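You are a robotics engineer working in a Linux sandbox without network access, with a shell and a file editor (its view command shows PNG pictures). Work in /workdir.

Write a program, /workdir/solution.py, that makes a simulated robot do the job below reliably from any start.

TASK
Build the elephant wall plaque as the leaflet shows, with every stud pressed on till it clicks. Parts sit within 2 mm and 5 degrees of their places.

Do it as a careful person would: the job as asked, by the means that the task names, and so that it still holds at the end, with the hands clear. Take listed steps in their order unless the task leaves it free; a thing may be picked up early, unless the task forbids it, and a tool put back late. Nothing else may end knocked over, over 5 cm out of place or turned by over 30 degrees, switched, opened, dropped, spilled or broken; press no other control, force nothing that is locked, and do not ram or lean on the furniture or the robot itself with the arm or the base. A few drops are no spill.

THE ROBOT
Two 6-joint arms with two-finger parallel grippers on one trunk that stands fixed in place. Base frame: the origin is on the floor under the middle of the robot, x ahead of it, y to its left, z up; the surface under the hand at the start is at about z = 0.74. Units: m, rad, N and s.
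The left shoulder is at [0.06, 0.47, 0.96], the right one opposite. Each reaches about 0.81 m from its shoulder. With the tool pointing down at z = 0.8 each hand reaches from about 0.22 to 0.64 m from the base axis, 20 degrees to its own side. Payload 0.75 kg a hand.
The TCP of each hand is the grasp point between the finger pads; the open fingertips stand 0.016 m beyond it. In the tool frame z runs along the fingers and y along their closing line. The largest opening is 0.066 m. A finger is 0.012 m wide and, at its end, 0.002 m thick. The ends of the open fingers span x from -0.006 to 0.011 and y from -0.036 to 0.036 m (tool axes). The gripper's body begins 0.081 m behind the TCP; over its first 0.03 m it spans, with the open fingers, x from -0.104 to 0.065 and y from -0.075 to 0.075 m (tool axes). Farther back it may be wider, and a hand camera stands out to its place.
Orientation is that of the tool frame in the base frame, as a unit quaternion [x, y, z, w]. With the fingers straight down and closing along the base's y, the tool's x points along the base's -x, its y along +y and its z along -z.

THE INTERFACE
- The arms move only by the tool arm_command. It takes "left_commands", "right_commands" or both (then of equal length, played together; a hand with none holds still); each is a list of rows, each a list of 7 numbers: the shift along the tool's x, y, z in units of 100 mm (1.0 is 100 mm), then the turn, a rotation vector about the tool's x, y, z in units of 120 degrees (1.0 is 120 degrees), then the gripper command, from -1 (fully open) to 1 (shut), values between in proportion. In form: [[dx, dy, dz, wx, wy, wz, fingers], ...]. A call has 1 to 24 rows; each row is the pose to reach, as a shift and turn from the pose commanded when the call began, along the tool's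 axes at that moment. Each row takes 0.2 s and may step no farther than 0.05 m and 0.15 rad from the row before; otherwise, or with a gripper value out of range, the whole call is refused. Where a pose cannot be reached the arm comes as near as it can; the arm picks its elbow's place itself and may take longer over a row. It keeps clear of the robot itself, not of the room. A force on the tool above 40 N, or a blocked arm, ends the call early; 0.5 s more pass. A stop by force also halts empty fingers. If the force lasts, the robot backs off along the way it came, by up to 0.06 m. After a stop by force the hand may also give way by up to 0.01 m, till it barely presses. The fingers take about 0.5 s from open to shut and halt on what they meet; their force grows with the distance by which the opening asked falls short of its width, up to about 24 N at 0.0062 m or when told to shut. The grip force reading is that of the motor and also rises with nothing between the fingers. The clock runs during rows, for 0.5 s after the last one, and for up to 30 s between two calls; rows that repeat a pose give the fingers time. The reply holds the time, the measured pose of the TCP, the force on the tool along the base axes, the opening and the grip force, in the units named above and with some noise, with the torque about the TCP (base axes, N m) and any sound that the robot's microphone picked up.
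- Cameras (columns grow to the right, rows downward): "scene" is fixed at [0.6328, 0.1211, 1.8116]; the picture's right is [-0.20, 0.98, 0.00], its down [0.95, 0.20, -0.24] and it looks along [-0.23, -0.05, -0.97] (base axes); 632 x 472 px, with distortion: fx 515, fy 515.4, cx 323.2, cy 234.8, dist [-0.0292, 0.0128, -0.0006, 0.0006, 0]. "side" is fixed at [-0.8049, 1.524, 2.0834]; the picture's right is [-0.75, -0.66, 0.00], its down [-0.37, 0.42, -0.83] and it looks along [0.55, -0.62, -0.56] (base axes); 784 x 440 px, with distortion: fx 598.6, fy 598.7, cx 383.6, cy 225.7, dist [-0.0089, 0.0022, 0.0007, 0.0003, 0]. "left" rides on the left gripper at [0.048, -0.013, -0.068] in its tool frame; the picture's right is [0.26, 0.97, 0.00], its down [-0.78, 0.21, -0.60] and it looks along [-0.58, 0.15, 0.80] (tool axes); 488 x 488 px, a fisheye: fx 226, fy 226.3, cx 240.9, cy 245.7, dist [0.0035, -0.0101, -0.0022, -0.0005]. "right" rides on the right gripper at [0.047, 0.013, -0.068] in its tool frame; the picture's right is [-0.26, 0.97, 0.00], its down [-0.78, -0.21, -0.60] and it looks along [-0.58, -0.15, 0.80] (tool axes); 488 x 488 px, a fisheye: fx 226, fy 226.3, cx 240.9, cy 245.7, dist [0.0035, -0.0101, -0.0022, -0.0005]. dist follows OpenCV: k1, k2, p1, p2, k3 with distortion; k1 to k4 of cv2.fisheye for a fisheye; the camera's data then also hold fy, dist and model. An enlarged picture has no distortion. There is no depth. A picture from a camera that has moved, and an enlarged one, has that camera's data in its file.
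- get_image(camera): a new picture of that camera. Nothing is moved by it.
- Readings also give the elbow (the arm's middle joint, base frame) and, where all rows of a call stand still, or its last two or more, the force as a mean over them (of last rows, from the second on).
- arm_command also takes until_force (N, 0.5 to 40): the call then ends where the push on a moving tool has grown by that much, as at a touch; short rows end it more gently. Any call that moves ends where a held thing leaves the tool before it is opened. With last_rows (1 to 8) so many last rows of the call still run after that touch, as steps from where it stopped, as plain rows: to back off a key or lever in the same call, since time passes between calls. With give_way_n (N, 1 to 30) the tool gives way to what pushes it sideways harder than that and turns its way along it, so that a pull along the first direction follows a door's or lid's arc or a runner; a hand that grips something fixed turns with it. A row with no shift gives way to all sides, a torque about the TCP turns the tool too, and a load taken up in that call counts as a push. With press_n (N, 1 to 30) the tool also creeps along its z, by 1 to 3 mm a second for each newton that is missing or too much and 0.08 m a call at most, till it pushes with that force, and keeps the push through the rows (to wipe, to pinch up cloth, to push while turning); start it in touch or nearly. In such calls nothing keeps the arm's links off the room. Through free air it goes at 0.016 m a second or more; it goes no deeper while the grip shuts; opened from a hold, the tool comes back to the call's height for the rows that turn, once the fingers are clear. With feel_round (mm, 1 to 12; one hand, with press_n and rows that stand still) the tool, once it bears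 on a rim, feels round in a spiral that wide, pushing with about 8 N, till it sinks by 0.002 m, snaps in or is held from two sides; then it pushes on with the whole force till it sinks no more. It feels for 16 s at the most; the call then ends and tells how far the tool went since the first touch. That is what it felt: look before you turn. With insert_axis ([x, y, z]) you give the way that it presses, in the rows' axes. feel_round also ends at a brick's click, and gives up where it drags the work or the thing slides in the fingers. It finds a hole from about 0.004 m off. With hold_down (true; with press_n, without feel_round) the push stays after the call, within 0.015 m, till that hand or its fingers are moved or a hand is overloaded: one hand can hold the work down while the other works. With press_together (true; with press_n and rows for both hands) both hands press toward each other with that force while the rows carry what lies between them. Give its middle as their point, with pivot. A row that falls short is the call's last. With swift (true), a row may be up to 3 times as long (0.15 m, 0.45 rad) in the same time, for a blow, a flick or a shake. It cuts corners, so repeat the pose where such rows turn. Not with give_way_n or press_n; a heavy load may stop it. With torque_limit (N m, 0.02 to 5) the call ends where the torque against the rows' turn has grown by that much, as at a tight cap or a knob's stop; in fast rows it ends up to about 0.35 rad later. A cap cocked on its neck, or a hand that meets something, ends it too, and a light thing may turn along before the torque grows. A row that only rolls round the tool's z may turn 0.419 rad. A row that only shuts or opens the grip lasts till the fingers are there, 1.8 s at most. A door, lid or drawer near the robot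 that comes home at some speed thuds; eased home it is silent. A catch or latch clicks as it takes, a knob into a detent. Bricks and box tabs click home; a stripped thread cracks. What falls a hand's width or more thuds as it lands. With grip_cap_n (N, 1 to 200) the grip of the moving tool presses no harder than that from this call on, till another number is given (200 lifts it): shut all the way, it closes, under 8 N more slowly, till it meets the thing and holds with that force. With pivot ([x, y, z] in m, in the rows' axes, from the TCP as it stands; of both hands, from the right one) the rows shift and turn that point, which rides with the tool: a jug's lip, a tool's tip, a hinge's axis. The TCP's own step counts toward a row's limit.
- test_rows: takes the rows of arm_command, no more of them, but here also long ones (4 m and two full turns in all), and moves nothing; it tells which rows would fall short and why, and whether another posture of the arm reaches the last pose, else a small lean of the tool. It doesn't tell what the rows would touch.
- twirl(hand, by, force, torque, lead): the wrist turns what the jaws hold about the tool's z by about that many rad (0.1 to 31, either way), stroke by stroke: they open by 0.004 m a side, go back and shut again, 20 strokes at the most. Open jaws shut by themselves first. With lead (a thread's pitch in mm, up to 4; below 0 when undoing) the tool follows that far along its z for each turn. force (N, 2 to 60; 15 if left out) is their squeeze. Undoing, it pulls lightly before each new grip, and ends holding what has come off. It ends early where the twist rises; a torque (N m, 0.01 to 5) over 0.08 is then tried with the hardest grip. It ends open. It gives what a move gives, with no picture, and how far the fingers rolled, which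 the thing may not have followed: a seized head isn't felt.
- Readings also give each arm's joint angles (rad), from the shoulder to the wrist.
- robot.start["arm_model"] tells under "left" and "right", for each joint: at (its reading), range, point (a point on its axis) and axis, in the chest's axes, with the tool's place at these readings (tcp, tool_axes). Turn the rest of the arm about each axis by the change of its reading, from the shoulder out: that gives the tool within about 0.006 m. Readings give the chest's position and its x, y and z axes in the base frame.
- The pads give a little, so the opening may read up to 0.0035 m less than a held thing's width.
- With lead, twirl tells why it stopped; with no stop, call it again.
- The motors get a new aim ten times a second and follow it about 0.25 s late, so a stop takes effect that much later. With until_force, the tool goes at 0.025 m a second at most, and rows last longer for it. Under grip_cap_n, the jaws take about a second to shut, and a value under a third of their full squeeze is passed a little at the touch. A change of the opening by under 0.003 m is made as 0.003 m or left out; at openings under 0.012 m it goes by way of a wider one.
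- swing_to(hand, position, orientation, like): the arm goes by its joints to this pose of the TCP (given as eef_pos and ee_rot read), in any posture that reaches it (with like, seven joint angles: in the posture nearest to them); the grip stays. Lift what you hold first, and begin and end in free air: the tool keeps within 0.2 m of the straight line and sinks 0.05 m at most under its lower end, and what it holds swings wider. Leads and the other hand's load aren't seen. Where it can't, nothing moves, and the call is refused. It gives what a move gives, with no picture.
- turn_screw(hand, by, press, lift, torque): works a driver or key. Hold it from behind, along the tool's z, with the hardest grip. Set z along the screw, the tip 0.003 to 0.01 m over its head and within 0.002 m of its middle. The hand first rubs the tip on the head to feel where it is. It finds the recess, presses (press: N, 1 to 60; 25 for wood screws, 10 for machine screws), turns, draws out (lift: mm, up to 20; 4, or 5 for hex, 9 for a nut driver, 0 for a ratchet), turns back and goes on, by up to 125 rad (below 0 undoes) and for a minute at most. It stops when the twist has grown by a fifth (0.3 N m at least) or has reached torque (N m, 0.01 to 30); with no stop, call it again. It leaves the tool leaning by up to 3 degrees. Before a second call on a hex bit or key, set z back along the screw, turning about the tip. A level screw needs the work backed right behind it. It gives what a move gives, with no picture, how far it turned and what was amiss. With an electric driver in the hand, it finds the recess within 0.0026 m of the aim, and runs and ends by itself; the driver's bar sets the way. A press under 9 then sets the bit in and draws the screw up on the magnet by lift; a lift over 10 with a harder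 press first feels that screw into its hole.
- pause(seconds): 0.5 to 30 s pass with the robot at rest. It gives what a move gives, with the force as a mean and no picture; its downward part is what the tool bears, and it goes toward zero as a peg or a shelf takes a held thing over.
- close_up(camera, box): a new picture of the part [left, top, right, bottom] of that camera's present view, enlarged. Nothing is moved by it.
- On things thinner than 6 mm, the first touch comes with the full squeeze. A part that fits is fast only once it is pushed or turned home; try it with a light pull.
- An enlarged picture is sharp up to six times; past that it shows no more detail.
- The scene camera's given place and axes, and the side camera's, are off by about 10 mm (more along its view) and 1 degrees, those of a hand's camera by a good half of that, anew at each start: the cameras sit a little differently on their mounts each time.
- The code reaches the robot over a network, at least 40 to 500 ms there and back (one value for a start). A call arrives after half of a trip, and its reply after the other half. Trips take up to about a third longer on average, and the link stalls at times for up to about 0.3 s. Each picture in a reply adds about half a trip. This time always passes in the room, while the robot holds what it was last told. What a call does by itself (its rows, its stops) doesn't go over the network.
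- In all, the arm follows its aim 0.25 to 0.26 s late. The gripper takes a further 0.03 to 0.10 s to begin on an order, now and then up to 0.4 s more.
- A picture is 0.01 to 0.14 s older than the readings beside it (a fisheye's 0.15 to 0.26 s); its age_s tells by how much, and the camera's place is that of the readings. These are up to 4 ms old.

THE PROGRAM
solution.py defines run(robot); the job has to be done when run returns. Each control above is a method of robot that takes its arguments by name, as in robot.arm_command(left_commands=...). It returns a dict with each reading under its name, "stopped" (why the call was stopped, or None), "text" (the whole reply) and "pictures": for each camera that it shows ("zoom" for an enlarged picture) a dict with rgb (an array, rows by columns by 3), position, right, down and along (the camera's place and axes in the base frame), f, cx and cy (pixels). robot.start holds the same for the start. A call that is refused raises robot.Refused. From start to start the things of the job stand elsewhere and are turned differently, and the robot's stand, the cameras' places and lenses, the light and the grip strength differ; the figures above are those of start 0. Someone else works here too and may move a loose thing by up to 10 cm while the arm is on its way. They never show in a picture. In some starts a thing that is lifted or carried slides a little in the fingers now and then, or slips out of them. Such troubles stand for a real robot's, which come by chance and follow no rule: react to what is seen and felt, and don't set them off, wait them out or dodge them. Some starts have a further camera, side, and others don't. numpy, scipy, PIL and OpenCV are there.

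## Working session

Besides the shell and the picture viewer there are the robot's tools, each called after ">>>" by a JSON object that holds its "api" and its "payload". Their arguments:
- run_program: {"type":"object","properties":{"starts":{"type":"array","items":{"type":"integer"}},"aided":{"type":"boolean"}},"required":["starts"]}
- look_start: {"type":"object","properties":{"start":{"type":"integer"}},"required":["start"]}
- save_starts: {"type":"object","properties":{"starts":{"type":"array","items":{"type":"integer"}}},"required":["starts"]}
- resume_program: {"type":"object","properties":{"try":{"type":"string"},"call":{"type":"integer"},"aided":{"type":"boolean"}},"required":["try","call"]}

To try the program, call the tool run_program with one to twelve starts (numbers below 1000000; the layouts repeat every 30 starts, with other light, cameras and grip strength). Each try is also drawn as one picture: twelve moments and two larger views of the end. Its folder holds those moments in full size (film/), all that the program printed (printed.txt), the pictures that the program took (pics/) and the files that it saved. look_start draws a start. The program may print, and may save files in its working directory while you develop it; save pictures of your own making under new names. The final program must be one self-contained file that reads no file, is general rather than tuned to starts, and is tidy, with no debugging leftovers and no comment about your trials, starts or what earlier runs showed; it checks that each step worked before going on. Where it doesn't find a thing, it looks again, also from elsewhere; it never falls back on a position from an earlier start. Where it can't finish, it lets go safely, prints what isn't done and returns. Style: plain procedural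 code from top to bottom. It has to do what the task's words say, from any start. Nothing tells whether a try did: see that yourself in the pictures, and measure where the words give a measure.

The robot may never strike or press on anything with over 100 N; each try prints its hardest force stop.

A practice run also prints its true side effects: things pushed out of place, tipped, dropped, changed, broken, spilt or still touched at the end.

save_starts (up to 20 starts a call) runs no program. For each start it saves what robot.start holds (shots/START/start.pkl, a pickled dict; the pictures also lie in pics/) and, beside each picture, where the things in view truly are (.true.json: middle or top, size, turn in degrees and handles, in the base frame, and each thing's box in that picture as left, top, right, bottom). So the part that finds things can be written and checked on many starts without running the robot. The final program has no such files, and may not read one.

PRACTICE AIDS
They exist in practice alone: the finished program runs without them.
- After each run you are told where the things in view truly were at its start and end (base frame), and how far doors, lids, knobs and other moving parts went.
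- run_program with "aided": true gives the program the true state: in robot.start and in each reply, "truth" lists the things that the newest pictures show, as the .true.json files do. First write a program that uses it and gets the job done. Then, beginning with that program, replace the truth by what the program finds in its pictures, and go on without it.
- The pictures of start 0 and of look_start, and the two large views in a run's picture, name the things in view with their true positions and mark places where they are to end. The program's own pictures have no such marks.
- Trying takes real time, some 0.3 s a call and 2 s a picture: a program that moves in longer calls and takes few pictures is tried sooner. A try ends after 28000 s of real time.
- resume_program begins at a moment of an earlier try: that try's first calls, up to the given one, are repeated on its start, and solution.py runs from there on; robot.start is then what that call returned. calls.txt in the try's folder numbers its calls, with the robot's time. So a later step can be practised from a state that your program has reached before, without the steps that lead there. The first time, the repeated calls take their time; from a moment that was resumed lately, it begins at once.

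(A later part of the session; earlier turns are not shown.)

>>> {"api": "run_program", "payload": {"starts": [35,37,16,0,33,12], "aided": true}}

```text
start 35: the program ran to its end; ended at 142 s after 70 calls; force stops 0; side effects: ep body is still touched; picture: runs/031_start35/film.png
truly, at the start (base frame, m): elephant plaque middle [0.47, 0.121, 0.765], turned -73.0 degrees; elephant body middle [0.372, 0.441, 0.75], turned -84.0 degrees; elephant trunk middle [0.465, 0.513, 0.75], turned -84.0 degrees; red howdah middle [0.609, -0.114, 0.75], turned -110.0 degrees; elephant head middle [0.478, 0.39, 0.75], turned -84.0 degrees; saddle cloth middle [0.746, 0.47, 0.745], turned 179.0 degrees; elephant ear middle [0.576, 0.455, 0.75], turned 115.0 degrees; elephant leg middle [0.39, -0.119, 0.75], turned 111.0 degrees; elephant leg middle [0.421, -0.184, 0.75], turned -87.0 degrees; elephant leg middle [0.424, -0.24, 0.75], turned -87.0 degrees; elephant leg middle [0.427, -0.296, 0.75], turned -87.0 degrees; mirror stud middle [0.541, -0.123, 0.75], turned -87.0 degrees; mirror stud middle [0.495, -0.165, 0.75], turned -168.0 degrees; mirror stud middle [0.546, -0.211, 0.75], turned -87.0 degrees; mirror stud middle [0.548, -0.255, 0.75], turned -87.0 degrees; mirror stud middle [0.55, -0.297, 0.75], turned -87.0 degrees
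truly, at the end (base frame, m): elephant plaque middle [0.436, 0.119, 0.765], turned -75.0 degrees; elephant body middle [0.449, 0.083, 0.807], turned -76.0 degrees; elephant trunk middle [0.465, 0.513, 0.75], turned -84.0 degrees; red howdah middle [0.609, -0.114, 0.75], turned -110.0 degrees; elephant head middle [0.478, 0.39, 0.75], turned -84.0 degrees; saddle cloth middle [0.746, 0.47, 0.745], turned 179.0 degrees; elephant ear middle [0.576, 0.455, 0.75], turned 115.0 degrees; elephant leg middle [0.39, -0.119, 0.75], turned 111.0 degrees; elephant leg middle [0.421, -0.184, 0.75], turned -87.0 degrees; elephant leg middle [0.424, -0.24, 0.75], turned -87.0 degrees; elephant leg middle [0.427, -0.296, 0.75], turned -87.0 degrees; mirror stud middle [0.541, -0.123, 0.75], turned -87.0 degrees; mirror stud middle [0.495, -0.165, 0.75], turned -168.0 degrees; mirror stud middle [0.546, -0.211, 0.75], turned -87.0 degrees; mirror stud middle [0.548, -0.255, 0.75], turned -87.0 degrees; mirror stud middle [0.55, -0.297, 0.75], turned -87.0 degrees
    ~~~~~~^^^^^^^^^^^^^^^^^^^^^^^^^
  File "solution.py", line 1554, in put_on
    raise RuntimeError(f"the {kind} sits too badly in the fingers")
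RuntimeError: the body sits too badly in the fingers

start 37: the program ran to its end; ended at 75 s after 42 calls; force stops 0; side effects: none; picture: runs/031_start37/film.png
truly, at the start (base frame, m): elephant plaque middle [0.476, 0.11, 0.765], turned 175.0 degrees; elephant body middle [0.393, 0.388, 0.75], turned -90.0 degrees; elephant trunk middle [0.493, 0.449, 0.75], turned -90.0 degrees; red howdah middle [0.592, -0.192, 0.75], turned -84.0 degrees; elephant head middle [0.493, 0.325, 0.75], turned -90.0 degrees; saddle cloth middle [0.708, 0.352, 0.745], turned -96.0 degrees; elephant ear middle [0.611, 0.434, 0.75], turned 130.0 degrees; elephant leg middle [0.395, -0.193, 0.75], turned -84.0 degrees; elephant leg middle [0.401, -0.249, 0.75], turned -84.0 degrees; elephant leg middle [0.406, -0.305, 0.75], turned -84.0 degrees; elephant leg middle [0.412, -0.361, 0.75], turned -84.0 degrees; mirror stud middle [0.505, -0.19, 0.75], turned 23.0 degrees; mirror stud middle [0.523, -0.227, 0.75], turned -84.0 degrees; mirror stud middle [0.527, -0.27, 0.75], turned -84.0 degrees; mirror stud middle [0.531, -0.314, 0.75], turned -84.0 degrees; mirror stud middle [0.535, -0.356, 0.75], turned -84.0 degrees
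truly, at the end (base frame, m): elephant plaque middle [0.476, 0.11, 0.765], turned 175.0 degrees; elephant body middle [0.382, 0.409, 0.75], turned -85.0 degrees; elephant trunk middle [0.493, 0.449, 0.75], turned -90.0 degrees; red howdah middle [0.592, -0.192, 0.75], turned -84.0 degrees; elephant head middle [0.493, 0.325, 0.75], turned -90.0 degrees; saddle cloth middle [0.708, 0.352, 0.745], turned -96.0 degrees; elephant ear middle [0.611, 0.434, 0.75], turned 130.0 degrees; elephant leg middle [0.395, -0.193, 0.75], turned -84.0 degrees; elephant leg middle [0.401, -0.249, 0.75], turned -84.0 degrees; elephant leg middle [0.406, -0.305, 0.75], turned -84.0 degrees; elephant leg middle [0.412, -0.361, 0.75], turned -84.0 degrees; mirror stud middle [0.505, -0.19, 0.75], turned 23.0 degrees; mirror stud middle [0.523, -0.227, 0.75], turned -84.0 degrees; mirror stud middle [0.527, -0.27, 0.75], turned -84.0 degrees; mirror stud middle [0.531, -0.314, 0.75], turned -84.0 degrees; mirror stud middle [0.535, -0.356, 0.75], turned -84.0 degrees
o its goal ({stopped or 'it went astray'})")
RuntimeError: the left arm didn't get to its goal (stopped in row 5 (left hand): the held thing left the tool; the commanded pose is now the measured one)

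start 16: the program ran to its end; ended at 313 s after 209 calls; force stops 0; side effects: ep body is still touched; picture: runs/031_start16/film.png
truly, at the start (base frame, m): elephant plaque middle [0.501, 0.037, 0.765], turned -6.0 degrees; elephant body middle [0.359, 0.352, 0.75], turned -92.0 degrees; elephant trunk middle [0.461, 0.411, 0.75], turned -92.0 degrees; red howdah middle [0.595, -0.169, 0.75], turned -43.0 degrees; elephant head middle [0.457, 0.287, 0.75], turned -92.0 degrees; saddle cloth middle [0.569, 0.374, 0.75], turned 71.0 degrees; elephant ear middle [0.704, 0.35, 0.745], turned 30.0 degrees; elephant leg middle [0.379, -0.164, 0.75], turned 58.0 degrees; elephant leg middle [0.41, -0.228, 0.75], turned -89.0 degrees; elephant leg middle [0.411, -0.284, 0.75], turned -89.0 degrees; elephant leg middle [0.412, -0.34, 0.75], turned -89.0 degrees; mirror stud middle [0.592, -0.27, 0.75], turned 112.0 degrees; mirror stud middle [0.525, -0.199, 0.75], turned 161.0 degrees; mirror stud middle [0.44, -0.153, 0.75], turned -105.0 degrees; mirror stud middle [0.535, -0.303, 0.75], turned -89.0 degrees; mirror stud middle [0.536, -0.345, 0.75], turned -89.0 degrees
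truly, at the end (base frame, m): elephant plaque middle [0.461, 0.035, 0.765], turned -6.0 degrees; elephant body middle [0.499, 0.037, 0.76], turned -6.0 degrees; elephant trunk middle [0.461, 0.411, 0.75], turned -92.0 degrees; red howdah middle [0.595, -0.169, 0.75], turned -43.0 degrees; elephant head middle [0.457, 0.287, 0.75], turned -92.0 degrees; saddle cloth middle [0.569, 0.374, 0.75], turned 71.0 degrees; elephant ear middle [0.704, 0.35, 0.745], turned 30.0 degrees; elephant leg middle [0.379, -0.164, 0.75], turned 58.0 degrees; elephant leg middle [0.41, -0.228, 0.75], turned -89.0 degrees; elephant leg middle [0.411, -0.284, 0.75], turned -89.0 degrees; elephant leg middle [0.412, -0.34, 0.75], turned -89.0 degrees; mirror stud middle [0.592, -0.27, 0.75], turned 112.0 degrees; mirror stud middle [0.525, -0.199, 0.75], turned 161.0 degrees; mirror stud middle [0.44, -0.153, 0.75], turned -105.0 degrees; mirror stud middle [0.535, -0.303, 0.75], turned -89.0 degrees; mirror stud middle [0.536, -0.345, 0.75], turned -89.0 degrees

start 0: the program ran to its end; ended at 300 s after 187 calls; force stops 0; side effects: ep body is still touched; picture: runs/031_start0/film.png
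truly, at the start (base frame, m): elephant plaque middle [0.438, 0.108, 0.765], turned -89.0 degrees; elephant body middle [0.272, 0.463, 0.75], turned -84.0 degrees; elephant trunk middle [0.366, 0.534, 0.75], turned -84.0 degrees; red howdah middle [0.482, -0.125, 0.75], turned -9.0 degrees; elephant head middle [0.378, 0.411, 0.75], turned -84.0 degrees; saddle cloth middle [0.604, 0.491, 0.745], turned -138.0 degrees; elephant ear middle [0.482, 0.421, 0.75], turned -84.0 degrees; elephant leg middle [0.305, -0.146, 0.75], turned -81.0 degrees; elephant leg middle [0.315, -0.201, 0.75], turned -81.0 degrees; elephant leg middle [0.324, -0.256, 0.75], turned -81.0 degrees; elephant leg middle [0.333, -0.311, 0.75], turned -81.0 degrees; mirror stud middle [0.427, -0.127, 0.75], turned -81.0 degrees; mirror stud middle [0.435, -0.17, 0.75], turned -81.0 degrees; mirror stud middle [0.469, -0.204, 0.75], turned -9.0 degrees; mirror stud middle [0.449, -0.257, 0.75], turned -81.0 degrees; mirror stud middle [0.456, -0.298, 0.75], turned -81.0 degrees
truly, at the end (base frame, m): elephant plaque middle [0.36, 0.111, 0.765], turned -90.0 degrees; elephant body middle [0.366, 0.073, 0.758], turned -90.0 degrees; elephant trunk middle [0.366, 0.534, 0.75], turned -84.0 degrees; red howdah middle [0.482, -0.125, 0.75], turned -9.0 degrees; elephant head middle [0.378, 0.411, 0.75], turned -84.0 degrees; saddle cloth middle [0.604, 0.491, 0.745], turned -138.0 degrees; elephant ear middle [0.482, 0.421, 0.75], turned -84.0 degrees; elephant leg middle [0.305, -0.146, 0.75], turned -81.0 degrees; elephant leg middle [0.315, -0.201, 0.75], turned -81.0 degrees; elephant leg middle [0.324, -0.256, 0.75], turned -81.0 degrees; elephant leg middle [0.333, -0.311, 0.75], turned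 -81.0 degrees; mirror stud middle [0.427, -0.127, 0.75], turned -81.0 degrees; mirror stud middle [0.435, -0.17, 0.75], turned -81.0 degrees; mirror stud middle [0.469, -0.204, 0.75], turned -9.0 degrees; mirror stud middle [0.449, -0.257, 0.75], turned -81.0 degrees; mirror stud middle [0.456, -0.298, 0.75], turned -81.0 degrees

start 33: the program ran to its end; ended at 209 s after 201 calls; force stops 0; side effects: ep body is still touched; picture: runs/031_start33/film.png
truly, at the start (base frame, m): elephant plaque middle [0.397, 0.086, 0.765], turned -95.0 degrees; elephant body middle [0.292, 0.418, 0.75], turned -89.0 degrees; elephant trunk middle [0.391, 0.481, 0.75], turned -89.0 degrees; red howdah middle [0.493, -0.192, 0.75], turned -88.0 degrees; elephant head middle [0.393, 0.357, 0.75], turned -89.0 degrees; saddle cloth middle [0.502, 0.376, 0.75], turned -64.0 degrees; elephant ear middle [0.657, 0.392, 0.745], turned -152.0 degrees; elephant leg middle [0.298, -0.181, 0.75], turned -88.0 degrees; elephant leg middle [0.299, -0.237, 0.75], turned -88.0 degrees; elephant leg middle [0.301, -0.293, 0.75], turned -88.0 degrees; elephant leg middle [0.303, -0.349, 0.75], turned -88.0 degrees; mirror stud middle [0.421, -0.178, 0.75], turned -88.0 degrees; mirror stud middle [0.434, -0.224, 0.75], turned -61.0 degrees; mirror stud middle [0.466, -0.267, 0.75], turned -26.0 degrees; mirror stud middle [0.425, -0.31, 0.75], turned -88.0 degrees; mirror stud middle [0.427, -0.352, 0.75], turned -88.0 degrees
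truly, at the end (base frame, m): elephant plaque middle [0.388, 0.091, 0.765], turned -96.0 degrees; elephant body middle [0.39, 0.052, 0.759], turned -96.0 degrees; elephant trunk middle [0.391, 0.481, 0.75], turned -89.0 degrees; red howdah middle [0.493, -0.192, 0.75], turned -88.0 degrees; elephant head middle [0.393, 0.357, 0.75], turned -89.0 degrees; saddle cloth middle [0.502, 0.376, 0.75], turned -64.0 degrees; elephant ear middle [0.657, 0.392, 0.745], turned -152.0 degrees; elephant leg middle [0.298, -0.181, 0.75], turned -88.0 degrees; elephant leg middle [0.299, -0.237, 0.75], turned -88.0 degrees; elephant leg middle [0.301, -0.293, 0.75], turned -88.0 degrees; elephant leg middle [0.303, -0.349, 0.75], turned -88.0 degrees; mirror stud middle [0.421, -0.178, 0.75], turned -88.0 degrees; mirror stud middle [0.434, -0.224, 0.75], turned -61.0 degrees; mirror stud middle [0.466, -0.267, 0.75], turned -26.0 degrees; mirror stud middle [0.425, -0.31, 0.75], turned -88.0 degrees; mirror stud middle [0.427, -0.352, 0.75], turned -88.0 degrees

start 12: the program ran to its end; ended at 213 s after 207 calls; force stops 0; side effects: ep body is still touched; picture: runs/031_start12/film.png
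truly, at the start (base frame, m): elephant plaque middle [0.386, 0.053, 0.765], turned -14.0 degrees; elephant body middle [0.275, 0.405, 0.75], turned -86.0 degrees; elephant trunk middle [0.371, 0.474, 0.75], turned -86.0 degrees; red howdah middle [0.494, -0.186, 0.75], turned -91.0 degrees; elephant head middle [0.379, 0.35, 0.75], turned -86.0 degrees; saddle cloth middle [0.637, 0.343, 0.745], turned 125.0 degrees; elephant ear middle [0.645, 0.456, 0.745], turned 175.0 degrees; elephant leg middle [0.299, -0.163, 0.75], turned -91.0 degrees; elephant leg middle [0.298, -0.219, 0.75], turned -91.0 degrees; elephant leg middle [0.296, -0.275, 0.75], turned -91.0 degrees; elephant leg middle [0.295, -0.331, 0.75], turned -91.0 degrees; mirror stud middle [0.432, -0.196, 0.75], turned -146.0 degrees; mirror stud middle [0.464, -0.272, 0.75], turned 175.0 degrees; mirror stud middle [0.42, -0.256, 0.75], turned -91.0 degrees; mirror stud middle [0.419, -0.3, 0.75], turned -91.0 degrees; mirror stud middle [0.418, -0.342, 0.75], turned -91.0 degrees
truly, at the end (base frame, m): elephant plaque middle [0.383, 0.057, 0.765], turned -15.0 degrees; elephant body middle [0.422, 0.053, 0.758], turned -15.0 degrees; elephant trunk middle [0.371, 0.474, 0.75], turned -86.0 degrees; red howdah middle [0.494, -0.186, 0.75], turned -91.0 degrees; elephant head middle [0.379, 0.35, 0.75], turned -86.0 degrees; saddle cloth middle [0.637, 0.343, 0.745], turned 125.0 degrees; elephant ear middle [0.645, 0.456, 0.745], turned 175.0 degrees; elephant leg middle [0.299, -0.163, 0.75], turned -91.0 degrees; elephant leg middle [0.298, -0.219, 0.75], turned -91.0 degrees; elephant leg middle [0.296, -0.275, 0.75], turned -91.0 degrees; elephant leg middle [0.295, -0.331, 0.75], turned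 -91.0 degrees; mirror stud middle [0.432, -0.196, 0.75], turned -146.0 degrees; mirror stud middle [0.464, -0.272, 0.75], turned 175.0 degrees; mirror stud middle [0.42, -0.256, 0.75], turned -91.0 degrees; mirror stud middle [0.419, -0.3, 0.75], turned -91.0 degrees; mirror stud middle [0.418, -0.342, 0.75], turned -91.0 degrees
```

```bash
cd /workdir; ls; ls runs; wc -l src/*; for f in runs/031_*/dbg.txt; do echo == $f; grep -c STUCK $f; grep "PLAN\|STUCK\|CHECK\|wriggle\|lined up" $f | cut -c1-200 | head -40; done
```

```text
__pycache__
dev
pics
runs
shots
solution.py
src
start0
023_start1
023_start13
023_start3
023_start5
024_start16
024_start17
024_start18
024_start4
024_start5
024_start6
024_start7
024_start8
025_start4
026_start4
027_start6
028_start14
028_start19
028_start9
029_start10
029_start11
029_start16
029_start18
029_start2
029_start4
029_start6
029_start9
030_start0
030_start12
030_start14
030_start15
030_start19
030_start31
030_start33
030_start35
030_start37
030_start4
030_start43
030_start8
031_start0
031_start12
031_start16
031_start33
031_start35
031_start37
   11 src/s0_head.py
  221 src/s1_models.py
  217 src/s2_vision.py
  124 src/s3_kin.py
  226 src/s4_move.py
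  355 src/s5_look.py
  156 src/s6_plan.py
  402 src/s7_work.py
   47 src/s9_run.py
 1759 total
== runs/031_start0/dbg.txt
0
[45] PLAN body left 3.4 -9.0 final at [-41.   1.]
[70] lined up [ 0.5  0.5 44.4  0.3  0.1 -0.4]
[82] CHECK [0.68 0.49 0.48 0.46] [0.41 0.46 0.28 0.33]
[100] lined up [-1.3  2.2 45.9  0.3  0.3  0.5]
[119] CHECK [0.74 0.74 0.54 0.41] [0.51 0.6  0.45 0.54]
[137] lined up [ 1.7  1.9 45.1  0.3 -0.   0. ]
[157] CHECK [1.32 0.84 0.99 1.06] [0.41 0.42 0.42 0.41]
[175] lined up [ 1.4 -0.3 47.6  0.2 -0.1 -0.4]
[187] CHECK [0.45 0.41 0.37 0.35] [0.5  0.59 0.48 0.53]
== runs/031_start12/dbg.txt
1
[24] PLAN body left 21.2 -9.0 final at [-40.   1.]
[50] lined up [ 0.4 -1.2 44.6  0.  -0.2 -0.2]
[60] wriggle [-0.21  1.86 -6.74] 2.6
[68] CHECK [1.07 0.89 0.9  0.89] [0.36 0.3  0.17 0.28]
[86] lined up [ 0.4 -2.2 45.2 -0.1 -0.1 -0.1]
[102] wriggle [-1.23  3.34 -9.03] -0.8
[111] CHECK [1.38 0.83 0.96 1.02] [0.09 0.09 0.09 0.09]
[129] lined up [ 0.  -3.1 46.4 -0.3 -0.4 -0.2]
[145] CHECK [0.42 0.57 0.53 0.52] [0.47 0.53 0.31 0.35]
[163] lined up [ 0.1  0.7 45.6  0.2 -0.  -0.1]
[184] STUCK [35.88 36.32 27.29 21.32] [ 1.3  0.4 24.6 -1.7  9.1  0.2]
[188] lined up [-0.8 -0.2 40.6  0.2  0.3 -0.3]
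[207] CHECK [0.31 0.24 0.29 0.31] [0.33 0.33 0.34 0.35]
== runs/031_start16/dbg.txt
1
[56] PLAN body left 2.8 -25.0 final at [-78.   3.]
[78] lined up [-1.5 -2.9 44.9 -0.   0.  -0.6]
[81] lined up [-0.6 -1.2 45.4 -0.1 -0.1 -0.1]
[95] CHECK [0.4  0.65 0.55 0.5 ] [0.54 0.62 0.52 0.54]
[111] lined up [-1.1 -3.4 46.4 -0.   0.1 -0.8]
[114] lined up [-1.   0.8 45.3 -0.1  0.   0.2]
[130] CHECK [0.77 0.95 0.96 0.98] [0.24 0.2  0.29 0.36]
[146] lined up [-0.5 -3.8 47.5 -0.4 -0.4 -0.5]
[149] lined up [-0.3 -0.4 43.1  0.1 -0.1 -0.1]
[175] STUCK [16.62 17.17 20.93 23.46] [-0.7  0.1 22.  -1.4 -3.8 -0.2]
[178] CHECK [16.76 17.29 20.96 23.43] [0.2  0.12 0.1  0.21]
[194] lined up [ 1.2 -1.8 45.8 -0.2 -0.1 -0.3]
[209] CHECK [0.39 0.9  1.78 2.4 ] [0.1  0.17 0.25 0.44]
== runs/031_start33/dbg.txt
1
[24] PLAN body left 6.1 -9.0 final at [-41.   1.]
[49] lined up [ 1.4 -0.4 45.1  0.1  0.  -0.1]
[71] CHECK [0.79 0.56 0.55 0.52] [0.29 0.33 0.2  0.36]
[89] lined up [ 1.2 -0.8 44.4  0.2 -0.1 -0.2]
[101] CHECK [1.33 1.3  1.15 1.04] [0.33 0.31 0.35 0.38]
[119] lined up [ 1.   2.7 47.   0.2 -0.3  0.1]
[127] wriggle [-0.9   0.39 -2.16] 3.9
[133] STUCK [27.55 27.78 22.94 19.73] [ 0.3  0.4 21.5 -0.9  4.8  0.4]
[137] lined up [ 0.3  0.4 21.5 -1.2  4.7  0.4]
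[141] lined up [ 0.3  0.4 21.7 -0.8  4.5  0.4]
[145] lined up [ 2.1  0.8 37.4  0.3  0.2 -0.1]
[163] CHECK [0.79 0.66 0.56 0.48] [0.36 0.3  0.26 0.3 ]
[181] lined up [ 1.5  0.6 47.   0.2 -0.   0. ]
[201] CHECK [1.17 1.05 0.98 0.93] [0.54 0.54 0.23 0.06]
== runs/031_start35/dbg.txt
0
[54] PLAN body left 2.7 -25.0 final at [-78.   3.]
== runs/031_start37/dbg.txt
0
[24] PLAN body left 3.8 -25.0 final at [-37.   1.]
```

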